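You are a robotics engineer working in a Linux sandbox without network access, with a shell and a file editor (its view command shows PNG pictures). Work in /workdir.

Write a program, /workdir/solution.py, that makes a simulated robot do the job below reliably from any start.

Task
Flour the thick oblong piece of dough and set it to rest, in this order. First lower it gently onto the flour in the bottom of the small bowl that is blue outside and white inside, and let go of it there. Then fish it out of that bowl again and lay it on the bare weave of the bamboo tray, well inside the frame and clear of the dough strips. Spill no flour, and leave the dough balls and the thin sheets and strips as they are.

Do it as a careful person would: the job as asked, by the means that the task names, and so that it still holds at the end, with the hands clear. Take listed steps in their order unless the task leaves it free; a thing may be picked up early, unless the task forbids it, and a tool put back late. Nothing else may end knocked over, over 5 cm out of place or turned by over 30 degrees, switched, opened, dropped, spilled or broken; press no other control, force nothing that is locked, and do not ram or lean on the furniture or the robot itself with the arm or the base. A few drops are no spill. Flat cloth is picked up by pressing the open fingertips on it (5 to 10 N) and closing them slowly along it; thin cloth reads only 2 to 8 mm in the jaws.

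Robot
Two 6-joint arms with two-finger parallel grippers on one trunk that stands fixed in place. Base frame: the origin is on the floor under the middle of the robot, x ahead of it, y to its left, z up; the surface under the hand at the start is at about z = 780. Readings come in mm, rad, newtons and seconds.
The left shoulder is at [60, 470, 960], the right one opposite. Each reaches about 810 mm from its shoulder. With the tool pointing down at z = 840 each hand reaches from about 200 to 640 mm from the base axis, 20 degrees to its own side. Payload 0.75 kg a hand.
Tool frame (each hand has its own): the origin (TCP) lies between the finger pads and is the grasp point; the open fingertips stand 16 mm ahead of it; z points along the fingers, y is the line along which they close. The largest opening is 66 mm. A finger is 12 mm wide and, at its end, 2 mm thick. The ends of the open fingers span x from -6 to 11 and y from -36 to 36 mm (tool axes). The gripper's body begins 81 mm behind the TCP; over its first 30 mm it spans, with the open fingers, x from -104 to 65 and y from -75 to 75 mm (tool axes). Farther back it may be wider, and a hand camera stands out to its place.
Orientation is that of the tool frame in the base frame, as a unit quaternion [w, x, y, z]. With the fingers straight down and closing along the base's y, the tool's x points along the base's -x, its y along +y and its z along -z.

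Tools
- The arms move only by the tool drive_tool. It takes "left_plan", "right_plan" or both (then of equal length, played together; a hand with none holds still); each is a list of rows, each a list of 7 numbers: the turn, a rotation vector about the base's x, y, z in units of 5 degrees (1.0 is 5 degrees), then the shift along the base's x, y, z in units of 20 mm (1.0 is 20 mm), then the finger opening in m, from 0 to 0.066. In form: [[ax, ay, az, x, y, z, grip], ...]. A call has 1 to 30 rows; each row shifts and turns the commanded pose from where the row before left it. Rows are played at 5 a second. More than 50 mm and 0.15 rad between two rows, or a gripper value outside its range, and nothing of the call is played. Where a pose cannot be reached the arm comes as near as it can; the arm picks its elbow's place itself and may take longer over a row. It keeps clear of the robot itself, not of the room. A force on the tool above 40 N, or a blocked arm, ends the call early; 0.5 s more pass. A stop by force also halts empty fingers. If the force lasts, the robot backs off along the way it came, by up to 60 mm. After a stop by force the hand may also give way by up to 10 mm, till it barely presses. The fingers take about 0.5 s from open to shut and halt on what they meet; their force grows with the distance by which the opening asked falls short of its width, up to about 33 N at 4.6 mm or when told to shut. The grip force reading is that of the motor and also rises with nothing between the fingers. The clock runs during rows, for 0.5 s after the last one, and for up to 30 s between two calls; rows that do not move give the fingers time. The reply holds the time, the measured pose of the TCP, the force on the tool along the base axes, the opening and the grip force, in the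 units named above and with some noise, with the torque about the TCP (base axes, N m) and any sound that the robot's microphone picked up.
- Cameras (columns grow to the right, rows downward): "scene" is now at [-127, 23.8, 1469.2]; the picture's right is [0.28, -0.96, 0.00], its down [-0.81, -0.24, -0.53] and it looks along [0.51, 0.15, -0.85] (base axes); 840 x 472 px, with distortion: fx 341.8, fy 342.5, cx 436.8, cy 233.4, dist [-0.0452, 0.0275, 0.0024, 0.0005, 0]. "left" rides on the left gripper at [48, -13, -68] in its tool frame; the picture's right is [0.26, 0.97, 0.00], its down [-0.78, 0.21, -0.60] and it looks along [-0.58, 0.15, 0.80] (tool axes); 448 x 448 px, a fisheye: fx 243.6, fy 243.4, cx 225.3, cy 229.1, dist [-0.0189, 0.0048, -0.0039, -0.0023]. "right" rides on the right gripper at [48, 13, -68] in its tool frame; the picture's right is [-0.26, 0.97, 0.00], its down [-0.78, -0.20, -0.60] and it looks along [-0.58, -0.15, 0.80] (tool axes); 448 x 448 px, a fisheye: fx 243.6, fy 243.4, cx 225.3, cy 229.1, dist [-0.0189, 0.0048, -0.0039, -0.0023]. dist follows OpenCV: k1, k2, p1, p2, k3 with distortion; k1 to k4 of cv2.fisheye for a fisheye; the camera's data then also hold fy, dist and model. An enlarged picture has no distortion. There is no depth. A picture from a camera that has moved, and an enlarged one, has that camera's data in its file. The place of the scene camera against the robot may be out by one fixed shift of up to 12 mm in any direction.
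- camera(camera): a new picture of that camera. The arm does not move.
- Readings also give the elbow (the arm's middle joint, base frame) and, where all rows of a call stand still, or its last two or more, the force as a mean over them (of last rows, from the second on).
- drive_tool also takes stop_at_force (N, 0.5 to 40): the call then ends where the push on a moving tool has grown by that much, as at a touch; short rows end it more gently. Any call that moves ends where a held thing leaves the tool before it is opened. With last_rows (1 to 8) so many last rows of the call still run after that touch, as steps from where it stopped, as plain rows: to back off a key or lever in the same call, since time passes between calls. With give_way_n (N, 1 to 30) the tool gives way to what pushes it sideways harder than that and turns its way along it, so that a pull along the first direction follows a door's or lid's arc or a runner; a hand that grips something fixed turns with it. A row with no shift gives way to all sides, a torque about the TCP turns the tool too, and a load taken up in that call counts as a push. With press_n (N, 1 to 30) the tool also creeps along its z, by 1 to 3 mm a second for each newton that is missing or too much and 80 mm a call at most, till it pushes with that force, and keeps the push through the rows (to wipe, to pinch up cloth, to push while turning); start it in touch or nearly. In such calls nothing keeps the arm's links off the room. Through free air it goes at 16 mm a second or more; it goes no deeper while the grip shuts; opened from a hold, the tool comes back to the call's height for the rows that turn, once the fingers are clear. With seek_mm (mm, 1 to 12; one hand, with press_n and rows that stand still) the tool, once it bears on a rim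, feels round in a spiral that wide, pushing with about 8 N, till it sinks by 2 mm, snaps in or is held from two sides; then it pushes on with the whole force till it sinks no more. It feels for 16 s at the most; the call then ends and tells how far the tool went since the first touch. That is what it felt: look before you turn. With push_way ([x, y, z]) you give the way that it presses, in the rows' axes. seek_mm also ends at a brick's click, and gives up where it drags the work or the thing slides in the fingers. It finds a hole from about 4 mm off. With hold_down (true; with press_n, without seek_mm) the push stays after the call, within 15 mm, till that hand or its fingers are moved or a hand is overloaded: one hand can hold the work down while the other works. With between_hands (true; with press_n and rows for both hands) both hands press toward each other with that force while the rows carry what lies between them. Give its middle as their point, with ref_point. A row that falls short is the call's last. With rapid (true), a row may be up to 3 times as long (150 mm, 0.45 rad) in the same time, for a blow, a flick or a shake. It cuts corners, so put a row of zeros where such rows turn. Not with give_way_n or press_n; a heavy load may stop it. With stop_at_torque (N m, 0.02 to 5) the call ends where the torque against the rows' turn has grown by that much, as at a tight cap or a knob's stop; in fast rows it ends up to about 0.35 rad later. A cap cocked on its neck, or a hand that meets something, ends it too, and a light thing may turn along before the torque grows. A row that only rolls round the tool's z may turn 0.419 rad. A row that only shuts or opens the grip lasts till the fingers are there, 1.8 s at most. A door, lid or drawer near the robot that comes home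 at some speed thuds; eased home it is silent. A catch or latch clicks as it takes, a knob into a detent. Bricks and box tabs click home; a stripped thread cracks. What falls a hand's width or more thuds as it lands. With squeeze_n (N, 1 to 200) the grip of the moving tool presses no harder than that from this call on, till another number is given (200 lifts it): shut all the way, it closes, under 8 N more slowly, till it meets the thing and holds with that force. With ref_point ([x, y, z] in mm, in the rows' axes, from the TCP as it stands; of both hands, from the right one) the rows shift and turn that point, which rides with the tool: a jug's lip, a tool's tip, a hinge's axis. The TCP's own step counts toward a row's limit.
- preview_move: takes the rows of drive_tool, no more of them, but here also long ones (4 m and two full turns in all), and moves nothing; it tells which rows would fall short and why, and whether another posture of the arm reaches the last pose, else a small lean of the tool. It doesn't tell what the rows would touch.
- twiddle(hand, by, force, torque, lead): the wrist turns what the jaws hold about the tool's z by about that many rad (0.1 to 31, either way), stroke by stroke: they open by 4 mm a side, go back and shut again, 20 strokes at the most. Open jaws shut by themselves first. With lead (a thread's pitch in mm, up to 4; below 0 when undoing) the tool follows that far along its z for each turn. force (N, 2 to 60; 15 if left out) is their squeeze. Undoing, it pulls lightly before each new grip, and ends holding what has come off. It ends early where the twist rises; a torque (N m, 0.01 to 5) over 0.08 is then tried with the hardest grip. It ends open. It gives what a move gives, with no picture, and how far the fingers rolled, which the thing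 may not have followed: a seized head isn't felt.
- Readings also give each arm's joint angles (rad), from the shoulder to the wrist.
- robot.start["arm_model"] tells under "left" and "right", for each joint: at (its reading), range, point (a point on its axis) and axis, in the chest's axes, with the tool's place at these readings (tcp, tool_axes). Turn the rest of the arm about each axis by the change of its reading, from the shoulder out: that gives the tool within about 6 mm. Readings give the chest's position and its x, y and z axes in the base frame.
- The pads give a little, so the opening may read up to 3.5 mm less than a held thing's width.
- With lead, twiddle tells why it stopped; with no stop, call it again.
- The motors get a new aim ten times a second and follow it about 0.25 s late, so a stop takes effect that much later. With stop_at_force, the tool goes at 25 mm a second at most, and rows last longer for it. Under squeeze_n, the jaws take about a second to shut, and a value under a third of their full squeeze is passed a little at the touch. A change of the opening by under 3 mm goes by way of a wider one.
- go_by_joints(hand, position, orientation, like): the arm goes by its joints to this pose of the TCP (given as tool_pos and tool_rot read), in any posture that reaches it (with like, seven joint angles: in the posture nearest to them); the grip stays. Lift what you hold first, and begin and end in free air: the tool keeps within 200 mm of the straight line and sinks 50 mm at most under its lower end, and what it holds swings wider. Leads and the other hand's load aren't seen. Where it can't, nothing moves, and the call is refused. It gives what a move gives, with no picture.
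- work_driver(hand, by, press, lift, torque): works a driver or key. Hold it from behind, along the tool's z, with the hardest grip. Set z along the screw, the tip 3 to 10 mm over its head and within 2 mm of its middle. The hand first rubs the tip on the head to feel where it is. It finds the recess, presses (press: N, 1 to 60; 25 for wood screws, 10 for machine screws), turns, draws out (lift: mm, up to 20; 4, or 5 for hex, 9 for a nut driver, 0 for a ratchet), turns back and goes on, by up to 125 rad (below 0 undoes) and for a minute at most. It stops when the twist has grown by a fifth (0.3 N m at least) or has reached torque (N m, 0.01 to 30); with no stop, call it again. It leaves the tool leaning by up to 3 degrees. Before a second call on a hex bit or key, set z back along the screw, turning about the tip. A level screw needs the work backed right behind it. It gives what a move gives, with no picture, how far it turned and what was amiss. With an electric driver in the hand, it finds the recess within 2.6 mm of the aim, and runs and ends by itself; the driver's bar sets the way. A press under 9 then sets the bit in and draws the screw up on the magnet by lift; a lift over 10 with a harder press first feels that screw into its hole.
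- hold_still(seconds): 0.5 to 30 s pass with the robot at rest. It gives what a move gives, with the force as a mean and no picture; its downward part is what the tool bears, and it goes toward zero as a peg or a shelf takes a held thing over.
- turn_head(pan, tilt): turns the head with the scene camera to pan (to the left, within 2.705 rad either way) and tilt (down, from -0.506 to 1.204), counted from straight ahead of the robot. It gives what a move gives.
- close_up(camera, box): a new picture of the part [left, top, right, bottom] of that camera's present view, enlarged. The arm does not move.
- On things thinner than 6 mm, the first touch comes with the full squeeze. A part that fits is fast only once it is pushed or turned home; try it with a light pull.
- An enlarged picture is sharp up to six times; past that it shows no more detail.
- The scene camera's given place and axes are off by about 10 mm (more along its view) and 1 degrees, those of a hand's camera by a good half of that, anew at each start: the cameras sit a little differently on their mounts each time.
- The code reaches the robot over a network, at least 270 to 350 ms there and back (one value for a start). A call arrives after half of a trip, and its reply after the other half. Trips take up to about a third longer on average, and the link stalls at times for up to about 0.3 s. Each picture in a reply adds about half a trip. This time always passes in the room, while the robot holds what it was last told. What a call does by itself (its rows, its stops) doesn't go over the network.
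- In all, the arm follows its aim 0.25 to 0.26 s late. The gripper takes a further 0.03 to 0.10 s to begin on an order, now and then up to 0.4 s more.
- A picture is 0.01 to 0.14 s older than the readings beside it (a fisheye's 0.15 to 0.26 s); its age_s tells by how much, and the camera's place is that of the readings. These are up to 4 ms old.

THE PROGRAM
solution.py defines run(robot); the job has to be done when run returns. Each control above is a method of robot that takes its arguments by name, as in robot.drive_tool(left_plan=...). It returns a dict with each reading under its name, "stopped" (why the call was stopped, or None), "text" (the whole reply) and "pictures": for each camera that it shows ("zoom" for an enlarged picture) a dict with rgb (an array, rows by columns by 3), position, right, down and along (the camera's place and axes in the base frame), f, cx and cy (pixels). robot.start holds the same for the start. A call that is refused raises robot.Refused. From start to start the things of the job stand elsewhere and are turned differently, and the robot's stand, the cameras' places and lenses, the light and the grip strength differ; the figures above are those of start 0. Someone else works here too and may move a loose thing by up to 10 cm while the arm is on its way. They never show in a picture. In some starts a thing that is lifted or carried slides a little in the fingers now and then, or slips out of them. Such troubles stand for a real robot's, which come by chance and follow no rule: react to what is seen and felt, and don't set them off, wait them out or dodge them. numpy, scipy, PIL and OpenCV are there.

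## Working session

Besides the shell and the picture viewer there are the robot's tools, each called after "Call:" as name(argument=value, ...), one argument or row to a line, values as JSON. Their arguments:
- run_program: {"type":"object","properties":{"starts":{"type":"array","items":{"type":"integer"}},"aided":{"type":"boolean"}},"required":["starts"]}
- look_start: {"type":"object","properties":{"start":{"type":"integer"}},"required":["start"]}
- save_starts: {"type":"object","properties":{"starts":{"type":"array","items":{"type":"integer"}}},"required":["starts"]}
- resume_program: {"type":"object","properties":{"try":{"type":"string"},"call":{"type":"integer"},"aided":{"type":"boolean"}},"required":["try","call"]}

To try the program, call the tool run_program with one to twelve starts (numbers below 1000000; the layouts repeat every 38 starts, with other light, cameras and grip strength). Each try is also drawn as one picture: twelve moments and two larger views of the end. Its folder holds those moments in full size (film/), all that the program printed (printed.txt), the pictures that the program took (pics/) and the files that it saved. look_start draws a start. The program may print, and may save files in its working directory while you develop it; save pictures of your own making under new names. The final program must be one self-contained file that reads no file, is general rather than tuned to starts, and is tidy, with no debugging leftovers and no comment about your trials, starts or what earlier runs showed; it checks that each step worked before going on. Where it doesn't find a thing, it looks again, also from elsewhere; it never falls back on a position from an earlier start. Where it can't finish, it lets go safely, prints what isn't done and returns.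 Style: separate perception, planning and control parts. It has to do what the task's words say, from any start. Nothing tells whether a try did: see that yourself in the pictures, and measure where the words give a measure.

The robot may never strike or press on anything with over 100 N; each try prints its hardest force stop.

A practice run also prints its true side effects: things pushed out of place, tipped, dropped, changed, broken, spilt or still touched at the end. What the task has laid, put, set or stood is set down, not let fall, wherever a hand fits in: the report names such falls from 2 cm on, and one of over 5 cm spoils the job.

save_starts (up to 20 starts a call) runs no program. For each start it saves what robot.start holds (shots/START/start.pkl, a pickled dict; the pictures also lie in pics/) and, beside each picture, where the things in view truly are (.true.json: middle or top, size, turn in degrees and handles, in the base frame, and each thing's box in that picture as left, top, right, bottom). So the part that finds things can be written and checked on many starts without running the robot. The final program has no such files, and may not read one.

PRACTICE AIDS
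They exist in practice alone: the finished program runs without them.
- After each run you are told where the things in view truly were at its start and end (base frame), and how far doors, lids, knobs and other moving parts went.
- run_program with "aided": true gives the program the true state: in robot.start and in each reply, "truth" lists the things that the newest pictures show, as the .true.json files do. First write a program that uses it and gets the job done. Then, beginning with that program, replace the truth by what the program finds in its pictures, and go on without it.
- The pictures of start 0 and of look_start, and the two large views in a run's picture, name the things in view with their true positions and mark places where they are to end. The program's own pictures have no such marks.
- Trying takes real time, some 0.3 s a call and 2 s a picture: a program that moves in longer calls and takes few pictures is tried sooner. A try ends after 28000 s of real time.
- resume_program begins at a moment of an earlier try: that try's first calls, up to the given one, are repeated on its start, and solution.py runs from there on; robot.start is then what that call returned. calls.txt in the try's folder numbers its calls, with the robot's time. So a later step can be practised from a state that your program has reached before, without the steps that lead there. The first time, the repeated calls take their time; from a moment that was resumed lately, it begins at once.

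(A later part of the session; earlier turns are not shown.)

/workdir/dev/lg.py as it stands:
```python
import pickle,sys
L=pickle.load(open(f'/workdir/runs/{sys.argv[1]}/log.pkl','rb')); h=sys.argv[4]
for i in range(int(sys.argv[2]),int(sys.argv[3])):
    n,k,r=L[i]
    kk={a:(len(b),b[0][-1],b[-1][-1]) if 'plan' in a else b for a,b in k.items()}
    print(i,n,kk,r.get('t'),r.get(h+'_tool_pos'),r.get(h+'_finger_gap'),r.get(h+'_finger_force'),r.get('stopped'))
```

```bash
cd /workdir; cat src/a_head.py src/g_arm.py src/h_skills.py
```

```text
"""Flour the thick piece of dough in the small bowl and lay it on the bamboo tray.

Lengths are in mm and angles in rad, in the robot's base frame, unless noted.
"""
from collections import namedtuple
from contextlib import suppress
from itertools import cycle

import cv2
import numpy as np
from scipy import ndimage
from scipy.optimize import least_squares, minimize
from scipy.spatial.transform import Rotation

UP = np.array([0.0, 0.0, 1.0])
TIPS = np.array([0.0, 0.0, 16.0])    # between the fingertips, in the tool's axes
FULL_GAP = 66.0                      # widest opening of the jaws

TABLE_Z = 780.0
TABLE_FRONT = np.array([330.0, 0.0])  # the part of the table between the arms
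RIM_Z = TABLE_Z + 68.0               # the small bowl
RIM_RADIUS = 74.0
BOWL_Z = TABLE_Z + 23.0              # fingertips this high stay out of the flour that the dough rests on
WEAVE_Z = TABLE_Z + 9.0              # the tray
DOUGH_THICKNESS = 9.0
DOUGH_RADIUS = 49.0                  # from its middle to its corners


class Trouble(Exception):
    """A step did not work; the job looks again and goes on from what it sees."""


class Lost(Trouble):
    """The jaws are empty where they should hold the dough."""


# ======================================================================
# Geometry
# ======================================================================

def rotation(vector):
    return cv2.Rodrigues(np.asarray(vector, float))[0]


def rotation_vector(matrix):
    return cv2.Rodrigues(matrix)[0].ravel()


def wrap(angle, period=2 * np.pi):
    return (angle + period / 2) % period - period / 2


def direction(angle):
    return np.array([np.cos(angle), np.sin(angle)])


def bearing(vector):
    return float(np.arctan2(vector[1], vector[0]))


def at_height(xy, z):
    xy = np.asarray(xy, float)[..., :2]
    return np.concatenate([xy, np.full(xy.shape[:-1] + (1,), float(z))], -1)


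def grid(centre, half, step):
    xs, ys = (np.arange(-h, h + 1, step) for h in np.broadcast_to(half, 2))
    return np.stack(np.meshgrid(xs, ys), -1).reshape(-1, 2) + centre


def tool_axes(heading, lean=0.0):
    """Fingers down, the tool's x along the heading, and the fingers leaning towards it."""
    return rotation(UP * heading) @ np.diag([1.0, -1.0, -1.0]) @ rotation([0.0, lean, 0.0])


def split_axes(axes):
    """Heading and tilt (a level rotation vector) of a tool that points roughly down."""
    axis = np.cross(-UP, axes[:, 2])
    size = np.linalg.norm(axis)
    tilt = axis * np.arctan2(size, -axes[2, 2]) / max(size, 1e-9)
    return bearing(rotation(-tilt) @ axes[:, 0]), tilt


class Kinematics:
    """One arm's six moving joints, from robot.start["arm_model"]."""

    LEVER = 200.0        # weighs angles against lengths
    RESERVE = 20.0       # the arm stays this much short of full stretch

    def __init__(self, start, side):
        model = start["arm_model"][side]
        chest = np.array(start["chest position"], float)
        axes = np.array(model["axis"], float)
        self.used = np.flatnonzero(np.linalg.norm(axes, axis=1) > 0.5)
        self.axes = axes[self.used] / np.linalg.norm(axes[self.used], axis=1, keepdims=True)
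        self.points = np.array(model["point"], float)[self.used] + chest
        self.home = np.array(model["at"], float)[self.used]
        self.limits = np.array(model["range"], float)[self.used]
        self.home_tcp = np.array(model["tcp"], float) + chest
        self.home_axes = Rotation.from_matrix(np.array(model["tool_axes"]).T).as_matrix()
        self.shoulder, elbow, wrist = self.points[[1, 2, 4]]
        self.reach = np.linalg.norm(elbow - self.shoulder) + np.linalg.norm(wrist - elbow) - self.RESERVE
        self.hand_length = np.linalg.norm(self.home_tcp - wrist) + TIPS[2]

    def spare_reach(self, tips, axes):
        return self.reach - np.linalg.norm(tips - self.hand_length * axes[:, 2] - self.shoulder)

    def lean_out(self, tips, axes):
        """The axes, leant away from the shoulder just so far that the fingertips get to their place."""
        pivot = np.cross(tips - self.shoulder, UP)
        step = rotation(0.002 * pivot / np.linalg.norm(pivot))
        for _ in range(400):
            if self.spare_reach(tips, axes) >= 0:
                break
            axes = step @ axes
        return axes

    def forward(self, joints):
        """TCP, tool axes and Jacobian."""
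        turn, shift, axes, points = np.eye(3), np.zeros(3), [], []
        for axis, point, angle in zip(self.axes, self.points, joints - self.home):
            axes.append(turn @ axis)
            points.append(turn @ point + shift)
            step = rotation(axis * angle)
            shift = shift + turn @ (point - step @ point)
            turn = turn @ step
        tcp = turn @ self.home_tcp + shift
        axes = np.array(axes)
        jacobian = np.vstack([np.cross(axes, tcp - np.array(points)).T, axes.T * self.LEVER])
        return tcp, turn @ self.home_axes, jacobian

    def inverse(self, tcp, axes, seed):
        joints = np.array(seed, float)
        for _ in range(40):
            now_tcp, now_axes, jacobian = self.forward(joints)
            miss = np.r_[tcp - now_tcp, self.LEVER * rotation_vector(axes @ now_axes.T)]
            if np.linalg.norm(miss) < 0.05:
                break
            step = np.linalg.solve(jacobian.T @ jacobian + 20 * np.eye(6), jacobian.T @ miss)
            joints = np.clip(joints + step / max(1.0, np.abs(step).max() / 0.3), *self.limits.T)
        return joints


# ======================================================================
# Control: the arms and the head
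# ======================================================================

class Link:
    """The robot with its newest readings."""

    def __init__(self, robot):
        self.robot = robot
        self.readings = robot.start

    def call(self, name, **arguments):
        try:
            reply = getattr(self.robot, name)(**arguments)
        except self.robot.Refused as refusal:
            raise Trouble(f"{name} was refused: {refusal}") from refusal
        if "left_tool_pos" in reply:
            self.readings = reply
        return reply

    def picture(self, camera, box=None):
        if box is None:
            return self.call("camera", camera=camera)["pictures"][camera]
        return self.call("close_up", camera=camera, box=box)["pictures"]["zoom"]


class Arm:
    """Brings the fingertips to true poses, allowing for the play that friction gives the joints."""

    PLAY = np.array([0.006, 0.042, 0.018, 0.009, 0.011, 0.006]) / 2
    ROW_SHIFT = 45.0
    ROW_TURN = 0.14
    MOST_LEAN = np.radians(45.0)
    FULL_SQUEEZE = 200.0     # N
    HOLDING_SQUEEZE = 2.0
    PINCH_SQUEEZE = 4.0
    HOLDING_GAP = 7.0        # a squeeze that goes on past this presses a ridge out below the fingertips
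    NECK_GAP = 8.6           # here the jaws meet a fold that has been held before
    PINCH_GAP = 4.5          # jaws that get this close with no force are empty
    LEAST_GAP = 3.0
    JAW_STEP = 3.6           # a row; the jaws do not follow steps under 3 mm

    def __init__(self, link, side):
        self.link, self.side = link, side
        self.kinematics = Kinematics(link.readings, side)
        self.shoulder = self.kinematics.shoulder
        self.camera = HandCamera(link.readings["pictures"][side], *self._read_tcp())
        self.error = HandError(self.shoulder)
        self.calibrated = False
        self.lead = np.zeros(6)          # how far each joint's aim is ahead of it, within its play
        self.asked_gap = self.sent_gap = FULL_GAP
        self.squeeze = self.HOLDING_SQUEEZE
        self.holding = False
        self.parked = False

    def _reading(self, name):
        return np.array(self.link.readings[f"{self.side}_{name}"], float)

    def _read_tcp(self):
        return self._reading("tool_pos"), Rotation.from_quat(np.roll(self._reading("tool_rot"), -1)).as_matrix()

    def _joints(self):
        return self.kinematics.inverse(*self._read_tcp(), self._reading("joint angles")[self.kinematics.used])

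    @property
    def pose(self):
        tcp, axes = self._read_tcp()
        return self.error.to_true(tcp + axes @ TIPS, axes)

    @property
    def tips(self):
        return self.pose[0]

    @property
    def gap(self):
        return float(np.clip(self._reading("finger_gap"), 0.0, FULL_GAP))

    @property
    def slack(self):
        """Whether the jaws have closed as far as asked and press on nothing."""
        return self.gap < self.asked_gap + 1 and self._reading("finger_force") < 0.45

    def spare_reach(self, tips, axes):
        return self.kinematics.spare_reach(*self.error.to_read(tips, axes))

    def shoot(self, box=None):
        return Shot(self.link.picture(self.side, box), self.gap, self.holding)

    def view(self, shot, error=None):
        pose = (error or self.error).to_true(*self.camera.read_pose(shot.picture))
        view = View(shot.picture, self.camera.pose(*pose))
        view.clear = self.camera.clear_pixels(view, shot.gap, shot.loaded)
        return view

    def _path(self, tips, axes, step):
        """TCP poses, as they should read, along a straight line; the wrist rolls within its range."""
        ends = []
        for place, turn in (self.pose, (tips, axes)):
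            heading, tilt = split_axes(turn)
            middle = bearing(place - self.shoulder) + np.pi
            ends.append(np.r_[place, tilt, middle + wrap(heading - middle)])
        change = ends[1] - ends[0]
        count = int(max(np.linalg.norm(change[:3]) / step, np.linalg.norm(change[3:]) / 0.1)) + 1
        for state in np.linspace(*ends, count + 1)[1:]:
            place, turn = self.error.to_read(state[:3], rotation(state[3:6]) @ tool_axes(state[6]))
            turn = self.kinematics.lean_out(place, turn)
            yield place - turn @ TIPS, turn

    def _rows(self, shift, turn=np.zeros(3)):
        count = int(max(np.linalg.norm(shift) / self.ROW_SHIFT, np.linalg.norm(turn) / self.ROW_TURN)) + 1
        return [np.r_[np.degrees(turn) / 5, shift / 20] / count] * count

    def _with_jaws(self, rows):
        """The rows with an opening that goes slowly to the asked one, and more rows where that takes longer."""
        count = max(1, int(abs(self.asked_gap - self.sent_gap) / self.JAW_STEP))
        rows = rows + [np.zeros(6)] * (count - len(rows))
        gaps = np.interp(np.arange(len(rows)) + 1, [0, count], [self.sent_gap, self.asked_gap])
        return np.c_[rows, gaps / 1000].tolist()

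    def _is_harmless(self, stop):
        """Dough that yields is reported as having left the jaws, and a stretched arm's friction as a level force."""
        stretched = self.spare_reach(*self.pose) < 15 and abs(self._reading("force")[2]) < 15
        return "left the tool" in stop or ("force" in stop and stretched)

    def _drive(self, rows):
        """Plays the rows. False if they were cut short with nothing amiss."""
        rows, jaw_range = self._with_jaws(rows), sorted((self.sent_gap, self.asked_gap))
        squeeze = self.squeeze if self.holding else self.FULL_SQUEEZE
        options = {} if self.sent_gap == self.asked_gap else {"squeeze_n": squeeze}
        self.sent_gap, self.parked = self.asked_gap, False
        for first in range(0, len(rows), 30):
            plan = {f"{self.side}_plan": rows[first:first + 30]}
            stop = self.link.call("drive_tool", **plan, **options)["stopped"]
            if stop:
                self.link.call("hold_still", seconds=0.5)
                self.lead, self.sent_gap = np.zeros(6), np.clip(self.gap, *jaw_range)
            if stop and not self._is_harmless(stop):
                raise Trouble(f"the {self.side} arm {stop}")
            tightened = self.holding and self._tighten_if_slack()
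            if stop or tightened:
                return False
        return True

    def _tighten_if_slack(self):
        if self.slack:
            self.link.call("hold_still", seconds=0.5)
        if not self.slack:
            return False
        if self.asked_gap <= self.PINCH_GAP:
            self.holding = False
            raise Lost(f"the {self.side} hand has lost the dough")
        self.asked_gap = self.LEAST_GAP
        self._drive([np.zeros(6)] * 4)
        return True

    def _go(self, tips, axes, step):
        kinematics = self.kinematics
        (tcp, turn), joints = self._read_tcp(), self._joints()
        lead, run, rows = self.lead, np.zeros(6), []
        ahead = kinematics.forward(joints)[2] @ lead
        rest = joints
        for next_tcp, next_turn in self._path(tips, axes, step):
            joints = kinematics.inverse(next_tcp, next_turn, joints)
            change = np.where(np.abs(joints - rest) > 0.0008 + 0.1 * self.PLAY, joints - rest, 0.0)
            rest = rest + change
            run = np.where(change * run < 0, 0.0, run) + change
            lead = np.where(change != 0, np.sign(change) * self.PLAY, lead)
            next_ahead = kinematics.forward(joints)[2] @ lead
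            extra = next_ahead - ahead
            rows += self._rows(next_tcp - tcp + extra[:3],
                               rotation_vector(next_turn @ turn.T) + extra[3:] / kinematics.LEVER)
            tcp, turn, ahead = next_tcp, next_turn, next_ahead
        if not self._drive(rows):
            return False
        short = joints - self._joints()
        dragged = np.abs(run) > np.abs(short) + 0.002
        self.lead = np.where(dragged, lead, np.clip(lead + short, -self.PLAY, self.PLAY))
        return True

    def move(self, tips, axes, step=30.0):
        """Goes straight to a pose, by about `step` a row, leaning out where the arm is too short."""
        if -self.kinematics.lean_out(tips, axes)[2, 2] < np.cos(self.MOST_LEAN):
            raise Trouble(f"the place is too far for the {self.side} hand")
        if not any(self._go(tips, axes, step) for _ in range(3)) or np.linalg.norm(self.tips - tips) > 45:
            raise Trouble(f"the {self.side} hand did not get to its place")

    def rise(self, z, step=15.0):
        tips, axes = self.pose
        if tips[2] < z - 3:
            self.move(at_height(tips, z), axes, step)

    def _work_jaws(self, gap):
        self.asked_gap = gap
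        if not any(self._drive([]) or abs(self.gap - gap) < 3 for _ in range(4)):
            raise Trouble(f"the {self.side} hand's jaws do not move")

    def _hold(self, gap, squeeze):
        self.asked_gap, self.squeeze, self.holding = gap, squeeze, True
        self._drive([])

    def grip(self, gap):
        """Slides the fingers together to the gap, then holds with a light squeeze."""
        self._work_jaws(gap)
        self._hold(self.HOLDING_GAP, self.HOLDING_SQUEEZE)

    def pinch(self):
        """Closes on a standing fold by steps, so as not to jolt it, then follows the yielding dough with a squeeze."""
        for steps in (2, 1, 0):
            self._work_jaws(self.NECK_GAP + steps * self.JAW_STEP)
        self._hold(self.PINCH_GAP, self.PINCH_SQUEEZE)
        self._drive([])

    def let_go(self, gap):
        self.holding, self.sent_gap = False, self.gap
        self._work_jaws(gap)
        if self.gap < gap / 2:
            raise Trouble(f"the {self.side} hand did not open")

    def ease_down(self, z, lowest):
        """Sinks to just above z, then by small steps till the fingertips rest lightly on something.

        Returns whether they did so above the lowest level.
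        """
        self.sink(self.tips[2] - z - 3)
        pressed = max(0.0, self.tips[2] - z - 4)
        while pressed < 2.5:
            aim = self.tips[2] - 2.0
            if aim < lowest - 1:
                return False
            self.sink(2.0)
            short = self.tips[2] - aim
            pressed = pressed + short if short > 1.0 else 0.0
        self.sink(1.0 - pressed)
        return True

    def sink_to(self, z):
        """Sinks by small steps to z, unless something bears the hand before."""
        allowed = self.tips[2] - z + 7
        while self.tips[2] > z + 1 and allowed > 0:
            depth = min(4.0, self.tips[2] - z)
            self.sink(depth)
            allowed -= depth

    def sink(self, depth):
        """Lowers the aim straight down, which leaves the joints' play as it is."""
        count = int(abs(depth) / 4) + 1
        self._drive(self._rows(-depth / count * UP) * count)

    def park(self):
        """Up and aside, out of the head camera's sight of the table."""
        if not self.parked:
            self.rise(RIM_Z + 60)
            place = self.shoulder + [240.0, 90.0 * np.sign(self.shoulder[1]), 80.0]
            self.move(place, tool_axes(np.pi), 40.0)
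            self.parked = True


class Head:
    """The head camera. Its aim is trued on a thing whose place a hand has measured."""

    POSES = ((0.1, 0.85), (-0.1, 0.95), (0.3, 0.8))
    WORK_AREA = ((200, 0), (260, -330), (500, -420), (260, 330), (520, 740), (1000, 400))

    def __init__(self, link):
        self.link = link
        self.poses = cycle(self.POSES)
        self.box = None
        self.correction = np.eye(3)

    def look_elsewhere(self):
        pan, tilt = next(self.poses)
        self.link.call("turn_head", pan=pan, tilt=tilt)
        self.box = View(self.link.picture("scene")).box_around(at_height(self.WORK_AREA, TABLE_Z))

    def shoot(self):
        if self.box is None:
            self.look_elsewhere()
        return self.link.picture("scene", self.box)

    def view(self, picture):
        position, axes = camera_pose(picture)
        return View(picture, (position, self.correction @ axes))

    def true_up(self, view, seen, measured):
        a, b = ((point - view.position) / np.linalg.norm(point - view.position) for point in (seen, measured))
        self.correction = rotation(np.cross(a, b)) @ self.correction


# ======================================================================
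# Control: what a hand does
# ======================================================================

CARRY_Z = RIM_Z + 26.0
BOWL_GAP = 38.0          # jaws opened this far stay clear of the bowl's wall
FOLD_GAP = 14.0          # jaws closed this far have raised a fold, whose sides are about to meet
FOLD_WIDTH = 38.0        # a dough that looks narrower than this stands in a fold


def look_for(arm, name, find):
    """What `find` makes out in the hand's view; at need the hand rises and looks again."""
    for z in (0.0, CARRY_Z + 30, CARRY_Z + 100):
        arm.rise(z)
        found = find(arm.view(arm.shoot()))
        if found is not None:
            return found
    raise Trouble(f"the {arm.side} hand does not see the {name}")


def see_bowl(arm, near):
    return look_for(arm, "bowl", lambda view: find_rim(view, near)).middle


def sight_rim(arm, shot, near, errors):
    """The rim in a shot, under that error of the hand which shows it best, or None."""
    found = [(find_rim(view, near), view) for view in (arm.view(shot, error) for error in errors)]
    rim, view = max(found, key=lambda item: len(item[0].points) if item[0] else 0)
    return rim and Sighting(shot.picture, (rim.points - view.position) @ view.axes, rim.middle)


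def fit_hand(arm, shots, bowl, errors):
    """The hand's error and the bowl's middle that suit the shots."""
    arm.camera.calibrate(shots)
    for least in (2, 3, 3):
        sightings = list(filter(None, (sight_rim(arm, shot, bowl, errors) for shot in shots)))
        if len(sightings) < least:
            raise Trouble(f"the {arm.side} hand does not see the bowl's rim well enough")
        error, bowl, misfit = fit_hand_error(arm.camera, arm.shoulder, sightings, bowl)
        errors = [error]
    if misfit > 1.8:
        raise Trouble("the bowl's rim does not show alike from all sides")
    return error, bowl


def calibrate(arm, bowl, z):
    """Finds the true mount of the camera and the true tilt and height of the hand. Returns the bowl's place.

    The hand looks at the bowl's rim from four places above z, and follows a bowl that is found elsewhere.
    """
    guesses = [HandError(arm.shoulder, (roll, pitch, 0.0, 0.0)) for roll in (0, -4, 4) for pitch in (0, -4, 4, -8, 8)]
    shots = []
    for back, side, height, gap in ((50, 30, 85, 44), (40, -25, 45, 22), (45, 0, 28, 66), (15, 0, 24, 36)):
        arm.asked_gap = gap
        for _ in range(2):
            aimed_at, yaw = bowl, outward_yaw(arm, bowl)
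            place = bowl - back * direction(yaw) + side * direction(yaw + np.pi / 2)
            arm.move(at_height(place, z + height), tool_axes(yaw + np.pi))
            shot = arm.shoot()
            sighting = sight_rim(arm, shot, bowl, guesses)
            bowl = sighting.middle if sighting else bowl
            if np.linalg.norm(bowl - aimed_at) < 50:
                break
        shots.append(shot)
    arm.error, bowl = fit_hand(arm, shots, bowl, guesses)
    arm.calibrated = True
    arm.rise(CARRY_Z + 20)
    return bowl


def sight_weave(arm, scene, site):
    """A site on the tray as the empty hand's camera finds it, or else as the head's less exact one did."""
    arm.asked_gap = FULL_GAP
    arm.move(at_height(site.place, CARRY_Z + 50), posture(arm, site, outward_yaw(arm, site.place))[0])
    with suppress(Trouble):
        return site._replace(place=look_for(arm, "weave", lambda view: find_spot(view, scene.view, site.place)))
    return site


def see_dough(arm, site, radius):
    """The dough near a site, by the hand's camera."""
    def on_open_ground(view):
        top = TopView(view, site.place, radius + 50, site.z + 5, (view.position[2] - site.z) / 220)
        return find_dough(top, 0.33, [site.place], radius)

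    def in_bowl(view):
        """An enlarged picture is exposed for the white bowl, which glares in a plain one."""
        rim = find_rim(view, site.place)
        if rim is None:
            return None
        bottom = at_height(rim.middle + 58.0 * direction(np.arange(12) * np.pi / 6).T, BOWL_Z)
        close = arm.view(arm.shoot(view.box_around(bottom)))
        return find_dough_in_bowl(close, rim.middle) or find_dough_in_bowl(view, rim.middle)

    return look_for(arm, "dough", in_bowl if site.in_bowl else on_open_ground)


def hover(arm, site, yaw):
    """Takes the open hand high over a site and returns the dough that it sees there."""
    arm.asked_gap = BOWL_GAP if site.in_bowl else FULL_GAP
    arm.move(at_height(site.place, CARRY_Z + 30), posture(arm, site, yaw)[0])
    return see_dough(arm, site, 150.0)


def approach_dough(arm, site, yaw):
    """Comes down over the dough by stages, looking anew at each."""
    grasp = plan_grasp(hover(arm, site, yaw), site.crease)
    for z in (CARRY_Z,) if site.in_bowl else (CARRY_Z, site.z + 50, site.z + 30):
        site = site._replace(place=grasp.place)
        arm.move(at_height(site.place, z), posture(arm, site, grasp.yaw)[0], 10.0)
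        grasp = plan_grasp(see_dough(arm, site, 50.0), site.crease)
        if np.linalg.norm(grasp.place - site.place) > 20:
            raise Trouble("the dough is no longer where it was")
    return grasp, posture(arm, site._replace(place=grasp.place), grasp.yaw)[0]


def come_down(arm, place, z, axes, anew):
    """The joints' play leaves the hand a little off its place; coming down anew mends that."""
    if anew:
        arm.move(at_height(place, z + 15), axes, 5.0)
    arm.move(at_height(place, z), axes, 5.0)


def straddle(arm, site, grasp, axes):
    """Centres the open jaws just above the dough."""
    spare = (arm.asked_gap - grasp.width) / 2
    leeway = 1.3 if site.in_bowl else np.clip(0.6 * spare, 1.6, 3.0)
    for anew in (False, True, True, True):
        come_down(arm, grasp.place, site.z + 15, axes, anew)
        if spare < 4 and not site.in_bowl:
            outline = see_dough(arm, site._replace(place=grasp.place), 25.0).outline
            grasp = centred_grasp(outline, grasp.place, grasp.yaw, 14.0)
        if abs((arm.tips[:2] - grasp.place) @ direction(grasp.yaw + np.pi / 2)) < leeway:
            break


def touch_down(arm, z):
    if not arm.ease_down(z, z - 20):
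        raise Trouble("the fingertips did not meet the surface")


def pick(arm, site, yaw, misses, floured):
    """Takes the dough across its middle and lifts it.

    A flat dough is pushed together into a fold; a fold that already stands is only squeezed, and more
    closely once it has been in the bowl, since each hold leaves it thinner. In the bowl the fingers stay
    above the flour and close slowly right on the fold, since a dough that is dragged through the flour
    flicks it out. Each miss lets them go deeper.
    """
    grasp, axes = approach_dough(arm, site, yaw)
    arm.asked_gap = float(np.clip(grasp.width + 14, BOWL_GAP, FULL_GAP))
    if site.in_bowl:
        arm.move(at_height(grasp.place, RIM_Z - 8), axes, 8.0)
    straddle(arm, site, grasp, axes)
    standing = grasp.width < FOLD_WIDTH
    if site.in_bowl:
        arm.sink_to(site.z + 2 - 4 * min(misses, 2))
    elif standing and not misses:
        arm.sink_to(site.z + 4)
    else:
        touch_down(arm, site.z)
    if site.in_bowl or (standing and floured):
        arm.pinch()
    else:
        arm.grip(FOLD_GAP - 3 if standing else FOLD_GAP)
    arm.move(at_height(arm.tips, site.z + 42), axes, 7.0)
    arm.rise(CARRY_Z, 12.0)


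def carry(arm, via, site, yaw):
    arm.move(at_height(via, CARRY_Z), tool_axes(outward_yaw(arm, via) + np.pi), 25.0)
    arm.move(at_height(site.place, CARRY_Z), posture(arm, site, yaw)[0], 25.0)


def lower_into_bowl(arm, site, yaw):
    """Lowers the held dough onto the flour and lets go. Returns the site as the hand found it."""
    for z in (CARRY_Z - 4, RIM_Z + 10, RIM_Z - 15):
        for _ in range(4):
            site = site._replace(place=see_bowl(arm, site.place))
            axes, lean = posture(arm, site, yaw)
            if lean > BOWL_LEAN + LEAN_SLACK:
                raise Trouble(f"the bowl is too far for the {arm.side} hand")
            if np.linalg.norm(arm.tips[:2] - site.place) < 12:
                break
            arm.rise(CARRY_Z)
            arm.move(at_height(site.place, CARRY_Z), axes, 15.0)
        else:
            raise Trouble("the hand did not get over the middle of the bowl")
        arm.move(at_height(site.place, z), axes, 8.0)
    for anew in (False, True, True):
        come_down(arm, site.place, site.z + 13, axes, anew)
        if np.linalg.norm(arm.tips[:2] - site.place) < 3.5:
            break
    arm.sink_to(site.z)
    tips, axes = arm.pose
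    arm.let_go(BOWL_GAP)
    return site._replace(crease=Crease(tips[:2] - site.place, split_axes(axes)[0]))


def set_down(arm, site, yaw):
    """Leaves the held dough at the site under the hand. Returns where that was."""
    if site.in_bowl:
        return lower_into_bowl(arm, site, yaw)
    arm.move(at_height(site.place, site.z + 24), posture(arm, site, yaw)[0], 10.0)
    arm.sink_to(site.z + (8 if site.z == WEAVE_Z else 4))
    arm.let_go(FULL_GAP)
    return site
```

```bash
cd /workdir; cat src/i_job.py src/f_plan.py; cat dev/hx.py
```

```text
# ======================================================================
# The job
# ======================================================================

class Job:
    """Works in rounds: each clears the view, looks at the table and takes the job one stage on."""

    ROUNDS = 16

    def __init__(self, robot):
        link = Link(robot)
        self.arms = [Arm(link, side) for side in ("left", "right")]
        self.head = Head(link)
        self.floured = False
        self.troubles = 0            # rounds that ended in trouble
        self.misses = 0              # grips in a row that came up empty
        self.taken_from = None       # the site and the yaw of the newest pick
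        self.left_at = None          # where the dough was set down, unless it has been lifted since
        self.last_place = None       # where a hand last had it
        self.measured_bowl = None    # the bowl's place as a hand has just seen it

    def stand_back(self):
        """Puts a held dough back where it was taken and parks both arms."""
        for arm in self.arms:
            if arm.holding:
                site, yaw = self.taken_from
                arm.rise(CARRY_Z + 20)
                arm.move(at_height(site.place, CARRY_Z + 20), posture(arm, site, yaw)[0], 25.0)
                self.set_down(arm, site, yaw)
            elif arm.gap < 15:
                arm.let_go(BOWL_GAP)
            arm.park()

    def survey(self):
        picture = self.head.shoot()
        scene = Scene(self.head.view(picture))
        measured, self.measured_bowl = self.measured_bowl, None
        if scene.complete and measured is not None and np.linalg.norm(scene.bowl - measured) < 70:
            self.head.true_up(scene.view, at_height(scene.bowl, RIM_Z), at_height(measured, RIM_Z))
            scene = Scene(self.head.view(picture))
        if not scene.complete:
            self.head.look_elsewhere()
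            raise Trouble("the bowl and the tray are not both in sight")
        return scene

    def search_by_hand(self, scene):
        """The dough as a hand sees it, looking where the dough last was."""
        place, self.last_place = self.last_place, None
        if place is None:
            self.head.look_elsewhere()
            raise Trouble("the dough is not in sight")
        site = site_at(scene, place)
        arm = min(self.arms, key=lambda arm: (not arm.calibrated, lean_at(arm, site)))
        dough = hover(arm, site, outward_yaw(arm, site.place))
        arm.park()
        return dough

    def set_down(self, arm, site, yaw):
        self.left_at = set_down(arm, site, yaw)
        if site.in_bowl:
            self.measured_bowl = self.left_at.place
        arm.rise(CARRY_Z, 8.0)

    def pick(self, arm, site, yaw):
        self.taken_from = site, yaw
        try:
            pick(arm, site, yaw, self.misses, self.floured)
        except Lost:
            self.misses += 1
            raise
        self.misses, self.left_at = 0, None

    def transfer(self, arm, scene, source, yaw, goal):
        to_tray = goal.z == WEAVE_Z
        if to_tray:
            goal = sight_weave(arm, scene, goal)
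        try:
            self.pick(arm, source, yaw)
            yaw = yaw_for(sorted(self.arms, key=lambda other: other is not arm), goal)
            carry(arm, detour(scene, source.place, goal.place), goal, yaw)
            if to_tray and not lies_as_before(scene.view, self.head.view(self.head.shoot()), scene.weave):
                raise Trouble("the tray has been moved")
            self.set_down(arm, goal, yaw)
        finally:
            self.last_place = arm.tips[:2]

    def advance(self):
        """One round. True once the dough lies where it should."""
        self.stand_back()
        scene = self.survey()
        in_scene = scene.dough(np.array([arm.shoulder for arm in self.arms]), self.last_place)
        dough = in_scene or self.search_by_hand(scene)
        source, yaw = site_at(scene, middle_of(dough.outline)), plan_grasp(dough).yaw
        was_set_down = self.left_at is not None and self.left_at.z == source.z
        if was_set_down and source.in_bowl:
            self.floured, source = True, source._replace(crease=self.left_at.crease)
        if self.floured and was_set_down and in_scene and depth_inside(scene.weave, dough.outline).min() > 20:
            return True
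        goal = tray_site(self.arms, scene.weave) if self.floured else site_at(scene, scene.bowl)
        able = [arm for arm in self.arms if can_work_at(arm, source, yaw)]
        if not able:
            raise Trouble("the dough lies out of reach")
        arm = min(able, key=lambda arm: (not can_work_at(arm, goal), lean_at(arm, source, yaw)))
        if not arm.calibrated:
            self.measured_bowl = calibrate(arm, scene.bowl, RIM_Z + 10 * (self.troubles % 3))
        elif can_work_at(arm, goal):
            self.transfer(arm, scene, source, yaw, goal)
        else:
            self.transfer(arm, scene, source, yaw, relay_site(self.arms, scene, source.place))
        return False

    def give_up(self):
        for arm in self.arms:
            with suppress(Trouble):
                if arm.holding:
                    arm.ease_down(arm.tips[2] - 20, TABLE_Z)
                    arm.let_go(BOWL_GAP)
                arm.park()
        print("Not done: the dough is " + ("floured, but not" if self.floured else "neither floured nor")
              + " seen to rest well inside the tray.")

    def run(self):
        for _ in range(self.ROUNDS):
            try:
                if self.advance():
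                    print("Done: the floured dough rests on the tray's bare weave.")
                    return
            except Trouble as trouble:
                self.troubles += 1
                print(f"Looking again, since {trouble}.")
        self.give_up()


def run(robot):
    Job(robot).run()


# ======================================================================
# Planning
# ======================================================================

Grasp = namedtuple("Grasp", "place yaw width")
Site = namedtuple("Site", "place z in_bowl crease", defaults=[None])
Crease = namedtuple("Crease", "offset yaw")      # the line where the jaws let go, from the middle of the bowl

OPEN_LEAN = np.radians(30.0)     # the most that the fingers lean on open ground
BOWL_LEAN = np.radians(20.0)     # and in the bowl, where more would bring the hand onto the rim
LEAN_SLACK = np.radians(6.0)     # allowed on top where a close look moves the goal
CREASE_WIDTH = 24.0              # the most that the fold spreads at the fingertips' level once it is let go


def site_at(scene, place):
    if np.linalg.norm(place - scene.bowl) < 50:
        return Site(scene.bowl, BOWL_Z, True)
    on_tray = depth_inside(cv2.convexHull(np.float32(scene.weave)), [place])[0] > 0
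    return Site(place, WEAVE_Z if on_tray else TABLE_Z, False)


def posture(arm, site, yaw):
    """Axes and least lean of a hand whose level jaws close across the yaw."""
    tips = at_height(site.place, site.z)
    middle = outward_yaw(arm, site.place) + np.pi
    heading = middle + wrap(yaw - middle, np.pi)
    for lean in np.radians(np.arange(0.0, 45.0, 0.5)):
        axes = tool_axes(heading, -lean)
        if arm.spare_reach(tips, axes) >= 0:
            break
    return axes, lean


def outward_yaw(arm, place):
    return bearing(place - arm.shoulder[:2])


def lean_at(arm, site, yaw=None):
    return posture(arm, site, outward_yaw(arm, site.place) if yaw is None else yaw)[1]


def can_work_at(arm, site, yaw=None):
    return lean_at(arm, site, yaw) <= (BOWL_LEAN if site.in_bowl else OPEN_LEAN)


def yaw_for(arms, site):
    """The way to lay the dough so that each of the arms that can work there does so with little lean."""
    arms = [arm for arm in arms if can_work_at(arm, site)] or arms[:1]

    def cost(yaw):
        turns = [wrap(yaw - outward_yaw(arm, site.place), np.pi) for arm in arms]
        return max(lean_at(arm, site, yaw) for arm in arms) + 0.02 * np.sum(np.square(turns))

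    return min(np.radians(np.arange(0.0, 180.0, 5.0)), key=cost)


def span_across(outline, place, yaw, band):
    """The dough's two edges along the closing line, within a band about that line."""
    along, across = ((outline - place) @ np.array([direction(yaw), direction(yaw + np.pi / 2)]).T).T
    across = across[np.abs(along) < band]
    return (across.min(), across.max()) if len(across) else (-FULL_GAP, FULL_GAP)


def centred_grasp(outline, place, yaw, band):
    low, high = span_across(outline, place, yaw, band)
    return Grasp(place + direction(yaw + np.pi / 2) * (low + high) / 2, yaw, high - low)


def plan_grasp(dough, crease=None):
    """Across the dough where it is narrowest near its middle; in a bowl, always across its length."""
    outline, bowl = dough
    middle = middle_of(outline)
    yaws = np.radians(np.arange(0.0, 180.0, 2.0))
    if bowl is not None:
        moments = cv2.moments(cv2.convexHull((outline - middle).astype(np.float32)))
        yaws = [bearing((moments["mu20"] - moments["mu02"], 2 * moments["mu11"])) / 2]
    grasps = [centred_grasp(outline, middle + shift * direction(yaw), yaw, 8.0)
              for yaw in yaws for shift in np.arange(-12.0, 12.1, 2.0)]
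    best = min(grasps, key=lambda grasp: grasp.width + 0.03 * np.sum((grasp.place - middle) ** 2))
    return best if crease is None else onto_crease(best, bowl, crease)


def onto_crease(grasp, bowl, crease):
    """The grasp moved to where the jaws let go, which is more exact, unless the dough has shifted since."""
    across = direction(crease.yaw + np.pi / 2)
    shift = (bowl + crease.offset - grasp.place) @ across
    if abs(shift) > 8 or abs(wrap(grasp.yaw - crease.yaw, np.pi)) > 0.25:
        return grasp
    return Grasp(grasp.place + shift * across, crease.yaw, min(grasp.width, CREASE_WIDTH))


def overreach(arm, places):
    return np.maximum(0.0, np.linalg.norm(places - arm.shoulder[:2], axis=-1) - arm.kinematics.reach + 10)


def tray_site(arms, weave):
    """A place on the bare weave, far from the frame and the strips and in easy reach."""
    places = grid(middle_of(weave), 220.0, 8.0)
    room = depth_inside(weave, places)
    strain = np.min([overreach(arm, places) for arm in arms], axis=0)
    score = np.minimum(room, 90 + 0.4 * (room - 90)) - 0.004 * strain ** 2
    return Site(places[np.argmax(score)], WEAVE_Z, False)


def relay_site(arms, scene, dough):
    """Bare table where one hand can leave the dough for the other."""
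    places = grid(TABLE_FRONT + (50.0, 0.0), (70.0, 200.0), 8.0)
    room = lookup(scene.free_room(dough), scene.top.pixel(places)[None])[0]
    room = np.minimum(room, np.linalg.norm(places - scene.bowl, axis=1) - RIM_RADIUS - 15)
    score = np.minimum(room, 75 + 0.1 * (room - 75)) - sum(0.002 * overreach(arm, places) ** 2 for arm in arms)
    return Site(places[np.argmax(score)], TABLE_Z, False)


def detour(scene, start, goal):
    """A point to pass on the way, so that the load stays over the table and the tray."""
    top = scene.top
    free = bare_table(top) | (np.linalg.norm(top.xy - start, axis=-1) < DOUGH_RADIUS + 10)
    free |= ndimage.distance_transform_edt(~top.mask(scene.weave)) * top.step < 50
    sight = at_height(scene.bowl, RIM_Z) - scene.view.position
    behind_bowl = scene.bowl + sight[:2] * (TABLE_Z - RIM_Z) / sight[2]
    free |= np.linalg.norm(top.xy - behind_bowl, axis=-1) < RIM_RADIUS + 22
    room = ndimage.distance_transform_edt(free) * top.step
    points = grid((start + goal) / 2, np.abs(goal - start) / 2, 15.0)
    cost = 0.0
    for end in (start, goal):
        leg = np.linspace(end, points, 20)
        crowding = np.maximum(0.0, 1 - lookup(room, top.pixel(leg)) / 90).mean(0)
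        cost = cost + np.linalg.norm(points - end, axis=1) * (1 + 4 * crowding)
    return points[np.argmin(cost)]
"""hx.py side 'pinch code' : pinch variant, then lift and swing, with truth"""
import sys
open('/workdir/solution.py','w').write('''
import numpy as np
def run(robot):
    side=%r; now={}; out=[]
    def show(t,r): now.update(r); out.append(f"{t}:{r[side+'_finger_gap']}/{r[side+'_finger_force']}"+('STOP' if r['stopped'] else '')); return r[side+'_finger_force']
    def j(gs,sq=None,d=(0,0,0)):
        k={} if sq is None else dict(squeeze_n=sq); now['g']=gs[-1]
        return show(f'j{gs[-1]:.1f}' if not any(d) else 'mv',robot.drive_tool(**{side+'_plan':[[0,0,0]+[x/20/len(gs) for x in d]+[g/1000] for g in gs]},**k))
    def ramp(g): return j(list(np.linspace(38,g,int((38-g)/3.6)+1)[1:]),200)
    def h(s=.5): return show('h',robot.hold_still(seconds=s))
    def pic():
        r=robot.camera(camera=side)
        out.append(f"z{now[side+'_tool_pos'][2]-16:.0f}"+str([np.round(np.array(t['centre'])-now[side+'_tool_pos']).astype(int).tolist() for t in r.get('truth',[]) if t['name'].startswith('flatt')][0]))
    %s
    pic(); g=now['g']
    j([g]*7,d=(0,0,48)); j([g]*3,d=(0,0,30)); pic()
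    s=1 if side=='left' else -1
    for _ in range(3):
        j([g]*6,d=(0,150*s,0)); j([g]*6,d=(0,-150*s,0))
    pic(); print(' '.join(out))
'''%(sys.argv[1],sys.argv[2]))
```

```bash
cd /workdir/dev; python lg.py 116_start309 84 100 left 2>&1 | cut -c1-220; python hx.py left "j([38],d=(0,0,-3)); ramp(15.8); [j([g],200) for g in (12.2,8.6)]; j([4.5],4); j([4.5])"
```

```text
84 drive_tool {'left_plan': (5, 0.038, 0.038)} 155.8 [319.9, -38.8, 851.2] 37.9 0.1 None
85 drive_tool {'left_plan': (4, 0.038, 0.038)} 157.4 [321.7, -41.5, 832.2] 37.9 0.2 None
86 drive_tool {'left_plan': (2, 0.038, 0.038)} 158.6 [321.6, -41.7, 829.1] 37.9 0.0 None
87 drive_tool {'left_plan': (2, 0.038, 0.038)} 159.8 [321.0, -41.7, 823.5] 37.9 0.0 None
88 drive_tool {'left_plan': (1, 0.038, 0.038)} 160.9 [320.5, -41.0, 819.8] 37.9 0.2 None
89 drive_tool {'left_plan': (6, 0.0343, 0.0158), 'squeeze_n': 200.0} 163.6 [320.1, -40.5, 817.6] 15.4 0.6 None
90 drive_tool {'left_plan': (1, 0.012199999999999999, 0.012199999999999999), 'squeeze_n': 200.0} 165.4 [319.9, -39.7, 817.4] 12.5 0.8 None
91 drive_tool {'left_plan': (1, 0.0086, 0.0086), 'squeeze_n': 200.0} 166.8 [319.8, -39.8, 817.3] 8.2 2.5 None
92 drive_tool {'left_plan': (1, 0.0045, 0.0045), 'squeeze_n': 4.0} 168.2 [319.0, -40.1, 817.3] 5.8 2.4 stopped in row 1 (left hand): the held thing left the tool; the commanded pose is now the measured one
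93 hold_still {'seconds': 0.5} 169.4 [319.1, -40.2, 817.4] 5.7 2.7 None
94 drive_tool {'left_plan': (1, 0.0045, 0.0045), 'squeeze_n': 4.0} 170.5 [319.2, -40.2, 817.5] 5.7 2.6 None
95 drive_tool {'left_plan': (7, 0.0045, 0.0045)} 172.7 [319.0, -39.8, 851.3] 5.7 2.3 None
96 drive_tool {'left_plan': (4, 0.0045, 0.0045)} 174.4 [319.9, -41.3, 891.1] 5.6 1.6 None
97 drive_tool {'left_plan': (16, 0.0045, 0.0045)} 177.1 [355.9, 110.1, 901.0] 4.1 0.1 stopped in row 9 (left hand): the held thing left the tool; the commanded pose is now the measured one
98 hold_still {'seconds': 0.5} 178.4 [355.8, 108.8, 901.0] 4.1 0.4 None
99 hold_still {'seconds': 0.5} 179.7 [355.9, 108.6, 901.1] 4.1 0.4 None
```

Call:
resume_program(
  try="116_start309",
  call=88,
  aided=true,
)

```text
start 309: the program ran to its end; ended at 188 s after 17 calls; force stops 0; side effects: dough piece is still touched; picture: runs/118_start309/film.png
truly, at the start (base frame, mm): flattened dough piece middle [477.0, -215.0, 784.0]; cereal bowl middle [325.0, -41.0, 814.0], turned -148.0 degrees; bamboo tray middle [775.0, 445.0, 796.0], turned 93.0 degrees; floury dough bowl middle [658.0, 58.0, 827.0], turned -90.0 degrees; purple spatula middle [572.0, -296.0, 784.0], turned -151.0 degrees; dough lump middle [666.0, 74.0, 827.0]
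truly, at the end (base frame, mm): flattened dough piece middle [325.0, -41.0, 879.0]; cereal bowl middle [325.0, -41.0, 814.0], turned -148.0 degrees; bamboo tray middle [775.0, 445.0, 796.0], turned 93.0 degrees; pasta machine crank middle [553.0, -495.0, 871.0], turned to -0.0 degrees (shut 0.0, open 360.0); floury dough bowl middle [658.0, 58.0, 827.0], turned -90.0 degrees; left wide noodle roller middle [613.0, -599.0, 887.0], turned to 0.0 degrees (shut 0.0, open 360.0); right wide noodle roller middle [612.0, -616.0, 887.0], turned to 0.0 degrees (shut 0.0, open 360.0); plain roller middle [616.0, -548.0, 880.0], turned to -0.0 degrees (shut 0.0, open 360.0); left fine noodle roller middle [611.0, -635.0, 887.0], turned to 0.0 degrees (shut 0.0, open 360.0); dough lump middle [666.0, 74.0, 827.0]; right fine noodle roller middle [610.0, -652.0, 887.0], turned to 0.0 degrees (shut 0.0, open 360.0); purple spatula middle [572.0, -296.0, 784.0], turned -151.0 degrees
truly, parts that move: pasta machine crank turns from 0 (shut) to 360 (open) degrees: -0 at the start, -0 to -0 on the way, -0 at the end; right wide noodle roller turns from 0 (shut) to 360 (open) degrees: 0 at the start, 0 to 0 on the way, 0 at the end; plain roller turns from 0 (shut) to 360 (open) degrees: -0 at the start, -0 to -0 on the way, -0 at the end; left fine noodle roller turns from 0 (shut) to 360 (open) degrees: 0 at the start, 0 to 0 on the way, 0 at the end; right fine noodle roller turns from 0 (shut) to 360 (open) degrees: 0 at the start, 0 to 0 on the way, 0 at the end; left wide noodle roller turns from 0 (shut) to 360 (open) degrees: 0 at the start, 0 to 0 on the way, 0 at the end
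mv:38.1/0.1 j15.8:18.5/0.1 j12.2:15.4/0.1 j8.6:8.7/0.9 j4.5:6.1/0.5STOP j4.5:4.6/1.0 z798[2, -1, -15] mv:4.7/2.0 mv:4.7/2.2 z856[3, -1, -18] mv:4.7/1.5 mv:5.2/1.8 mv:5.2/1.4 mv:5.2/1.8 mv:5.2/2.2 mv:5.2/1.4 z883[3, -1, -20]
```

Call:
resume_program(
  try="108_start306",
  call=81,
  aided=true,
)

```text
start 306: the program ran to its end; ended at 181 s after 17 calls; force stops 0; side effects: dough piece is still touched; picture: runs/119_start306/film.png
truly, at the start (base frame, mm): flattened dough piece middle [427.0, -265.0, 784.0]; cereal bowl middle [328.0, -4.0, 814.0], turned -60.0 degrees; bamboo tray middle [730.0, 373.0, 796.0], turned -90.0 degrees; dough lump middle [616.0, 24.0, 827.0]; floury dough bowl middle [608.0, 8.0, 827.0], turned -90.0 degrees
truly, at the end (base frame, mm): flattened dough piece middle [329.0, 4.0, 833.0]; cereal bowl middle [331.0, 49.0, 814.0], turned -65.0 degrees; bamboo tray middle [730.0, 373.0, 796.0], turned -90.0 degrees; floury dough bowl middle [608.0, 8.0, 827.0], turned -90.0 degrees; pasta machine crank middle [503.0, -545.0, 871.0], turned to -0.0 degrees (shut 0.0, open 360.0); dough lump middle [616.0, 24.0, 827.0]; plain roller middle [566.0, -598.0, 880.0], turned to -0.0 degrees (shut 0.0, open 360.0); left wide noodle roller middle [563.0, -649.0, 887.0], turned to 0.0 degrees (shut 0.0, open 360.0); right wide noodle roller middle [562.0, -666.0, 887.0], turned to 0.0 degrees (shut 0.0, open 360.0); left fine noodle roller middle [561.0, -685.0, 887.0], turned to 0.0 degrees (shut 0.0, open 360.0); right fine noodle roller middle [560.0, -702.0, 887.0], turned to 0.0 degrees (shut 0.0, open 360.0); purple spatula middle [522.0, -346.0, 784.0], turned -151.0 degrees; thickness dial middle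 [668.0, -586.0, 880.0], turned to 45.0 degrees (shut 0.0, open 270.0)
truly, parts that move: pasta machine crank turns from 0 (shut) to 360 (open) degrees: -0 at the start, -0 to -0 on the way, -0 at the end; plain roller turns from 0 (shut) to 360 (open) degrees: -0 at the start, -0 to -0 on the way, -0 at the end; right wide noodle roller turns from 0 (shut) to 360 (open) degrees: 0 at the start, 0 to 0 on the way, 0 at the end; left wide noodle roller turns from 0 (shut) to 360 (open) degrees: 0 at the start, 0 to 0 on the way, 0 at the end; left fine noodle roller turns from 0 (shut) to 360 (open) degrees: 0 at the start, 0 to 0 on the way, 0 at the end; right fine noodle roller turns from 0 (shut) to 360 (open) degrees: 0 at the start, 0 to 0 on the way, 0 at the end; thickness dial turns from 0 (shut) to 270 (open) degrees: 45 at the start, 45 to 45 on the way, 45 at the end
mv:38.4/0.0 j15.8:15.5/0.0 j12.2:5.7/6.7 j8.6:7.9/0.7 j4.5:4.4/3.3 j4.5:4.4/3.1 z798[2, -3, -13] mv:4.4/3.7STOP mv:4.4/3.0 z807[3, -2, -16] mv:4.4/3.5 mv:4.4/3.8 mv:4.4/3.0 mv:4.4/2.7 mv:4.4/3.6 mv:4.4/3.2 z834[3, 6, -17]
```

Call:
resume_program(
  try="096_start294",
  call=79,
  aided=true,
)

```text
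start 294: the program ran to its end; ended at 170 s after 17 calls; force stops 0; side effects: dough piece is still touched; picture: runs/120_start294/film.png
truly, at the start (base frame, mm): flattened dough piece middle [477.0, -215.0, 784.0]; cereal bowl middle [356.0, -31.0, 814.0], turned -36.0 degrees; bamboo tray middle [738.0, 454.0, 796.0], turned 83.0 degrees; purple spatula middle [572.0, -296.0, 784.0], turned -151.0 degrees; floury dough bowl middle [658.0, 58.0, 827.0], turned -90.0 degrees; dough lump middle [666.0, 74.0, 827.0]
truly, at the end (base frame, mm): flattened dough piece middle [357.0, -29.0, 876.0]; cereal bowl middle [356.0, -31.0, 814.0], turned -36.0 degrees; bamboo tray middle [738.0, 454.0, 796.0], turned 83.0 degrees; pasta machine crank middle [553.0, -495.0, 871.0], turned to -0.0 degrees (shut 0.0, open 360.0); floury dough bowl middle [658.0, 58.0, 827.0], turned -90.0 degrees; dough lump middle [666.0, 74.0, 827.0]; left wide noodle roller middle [613.0, -599.0, 887.0], turned to 0.0 degrees (shut 0.0, open 360.0); right wide noodle roller middle [612.0, -616.0, 887.0], turned to 0.0 degrees (shut 0.0, open 360.0); plain roller middle [616.0, -548.0, 880.0], turned to -0.0 degrees (shut 0.0, open 360.0); left fine noodle roller middle [611.0, -635.0, 887.0], turned to 0.0 degrees (shut 0.0, open 360.0); purple spatula middle [572.0, -296.0, 784.0], turned -151.0 degrees; right fine noodle roller middle [610.0, -652.0, 887.0], turned to 0.0 degrees (shut 0.0, open 360.0)
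truly, parts that move: pasta machine crank turns from 0 (shut) to 360 (open) degrees: -0 at the start, -0 to -0 on the way, -0 at the end; right wide noodle roller turns from 0 (shut) to 360 (open) degrees: 0 at the start, 0 to 0 on the way, 0 at the end; left fine noodle roller turns from 0 (shut) to 360 (open) degrees: 0 at the start, 0 to 0 on the way, 0 at the end; plain roller turns from 0 (shut) to 360 (open) degrees: -0 at the start, -0 to -0 on the way, -0 at the end; right fine noodle roller turns from 0 (shut) to 360 (open) degrees: 0 at the start, 0 to 0 on the way, 0 at the end; left wide noodle roller turns from 0 (shut) to 360 (open) degrees: 0 at the start, 0 to 0 on the way, 0 at the end
mv:38.5/0.0 j15.8:15.6/0.0 j12.2:12.4/0.5 j8.6:7.6/3.1 j4.5:5.2/3.5 j4.5:5.2/3.2 z797[-4, -9, -13] mv:5.1/3.0 mv:5.1/2.6 z849[-6, -9, -16] mv:5.1/3.1 mv:5.1/3.2 mv:5.1/3.0 mv:5.1/3.0 mv:5.1/2.9 mv:5.1/2.1 z878[-5, -10, -18]
```

```bash
cd /workdir/runs; ls | wc -l; ls 116_start309; ls -d 061_* 066_* 075_* | tr '\n' ' '; echo; ls -d 06[2-9]_* 07[0-9]_* 08* 09[0-5]* 09[7-9]* 10[0-7]* 109* 11[0-5]* 2>/dev/null | grep -v -E '^(064|065|066|075)' | tr '\n' ' '
```

```text
253
calls.txt
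film
film.png
log.pkl
pics
printed.txt
solution.py
tops.pkl
061_start77 061_start78 061_start80 061_start81 061_start84 061_start85 061_start88 061_start89 061_start90 061_start91 061_start92 061_start93 066_start191 066_start195 066_start199 066_start201 066_start202 066_start212 066_start217 066_start218 066_start220 066_start223 066_start224 066_start227 075_start218 075_start223 075_start228 075_start234 075_start236 075_start242 075_start247 075_start252 075_start253 075_start254 075_start261 075_start265 
062_start18 062_start20 062_start21 062_start22 062_start23 062_start27 063_start23 068_start223 069_start223 070_start223 071_start129 072_start199 073_start177 074_start158 076_start234 077_start234 078_start234 079_start234 080_start234 081_start223 082_start218 083_start236 084_start223 085_start223 086_start223 087_start247 088_start228 089_start236 090_start223 091_start228 092_start236 093_start253 094_start242 095_start218 097_start294 098_start294 099_start294 100_start294 101_start294 102_start266 103_start274 104_start267 105_start277 106_start290 107_start280 109_start306 110_start306 111_start306 112_start266 113_start299 114_start300 115_start301 
```

Call:
resume_program(
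  try="096_start267",
  call=85,
  aided=true,
)

```text
start 267: the program ran to its end; ended at 178 s after 17 calls; force stops 0; side effects: dough piece is still touched; picture: runs/121_start267/film.png
truly, at the start (base frame, mm): flattened dough piece middle [427.0, -215.0, 784.0]; cereal bowl middle [280.0, 116.0, 814.0], turned -58.0 degrees; bamboo tray middle [742.0, 454.0, 796.0], turned 89.0 degrees; floury dough bowl middle [608.0, 58.0, 827.0], turned -90.0 degrees; dough lump middle [616.0, 74.0, 827.0]; purple spatula middle [522.0, -296.0, 784.0], turned -151.0 degrees
truly, at the end (base frame, mm): flattened dough piece middle [276.0, 119.0, 873.0]; cereal bowl middle [280.0, 116.0, 814.0], turned -58.0 degrees; bamboo tray middle [742.0, 454.0, 796.0], turned 89.0 degrees; pasta machine crank middle [503.0, -495.0, 871.0], turned to -0.0 degrees (shut 0.0, open 360.0); left wide noodle roller middle [563.0, -600.0, 887.0], turned to 0.0 degrees (shut 0.0, open 360.0); right wide noodle roller middle [562.0, -617.0, 887.0], turned to 0.0 degrees (shut 0.0, open 360.0); plain roller middle [566.0, -548.0, 880.0], turned to -0.0 degrees (shut 0.0, open 360.0); left fine noodle roller middle [561.0, -635.0, 887.0], turned to 0.0 degrees (shut 0.0, open 360.0); right fine noodle roller middle [560.0, -652.0, 887.0], turned to 0.0 degrees (shut 0.0, open 360.0); floury dough bowl middle [608.0, 58.0, 827.0], turned -90.0 degrees; dough lump middle [616.0, 74.0, 827.0]; thickness dial middle [668.0, -536.0, 880.0], turned to 45.0 degrees (shut 0.0, open 270.0)
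truly, parts that move: pasta machine crank turns from 0 (shut) to 360 (open) degrees: -0 at the start, -0 to -0 on the way, -0 at the end; right wide noodle roller turns from 0 (shut) to 360 (open) degrees: 0 at the start, 0 to 0 on the way, 0 at the end; plain roller turns from 0 (shut) to 360 (open) degrees: -0 at the start, -0 to -0 on the way, -0 at the end; right fine noodle roller turns from 0 (shut) to 360 (open) degrees: 0 at the start, 0 to 0 on the way, 0 at the end; thickness dial turns from 0 (shut) to 270 (open) degrees: 45 at the start, 45 to 45 on the way, 45 at the end; left wide noodle roller turns from 0 (shut) to 360 (open) degrees: 0 at the start, 0 to 0 on the way, 0 at the end; left fine noodle roller turns from 0 (shut) to 360 (open) degrees: 0 at the start, 0 to 0 on the way, 0 at the end
mv:37.8/0.1 j15.8:15.6/0.2 j12.2:12.4/0.8 j8.6:14.8/0.0 j4.5:5.7/5.0 j4.5:5.4/3.8 z799[-1, 0, -15] mv:5.0/3.5 mv:4.9/3.2 z859[-3, 0, -18] mv:4.9/3.4 mv:4.9/3.0 mv:4.9/2.9 mv:4.9/3.0 mv:4.9/3.1 mv:4.9/3.0 z876[-3, -1, -20]
```

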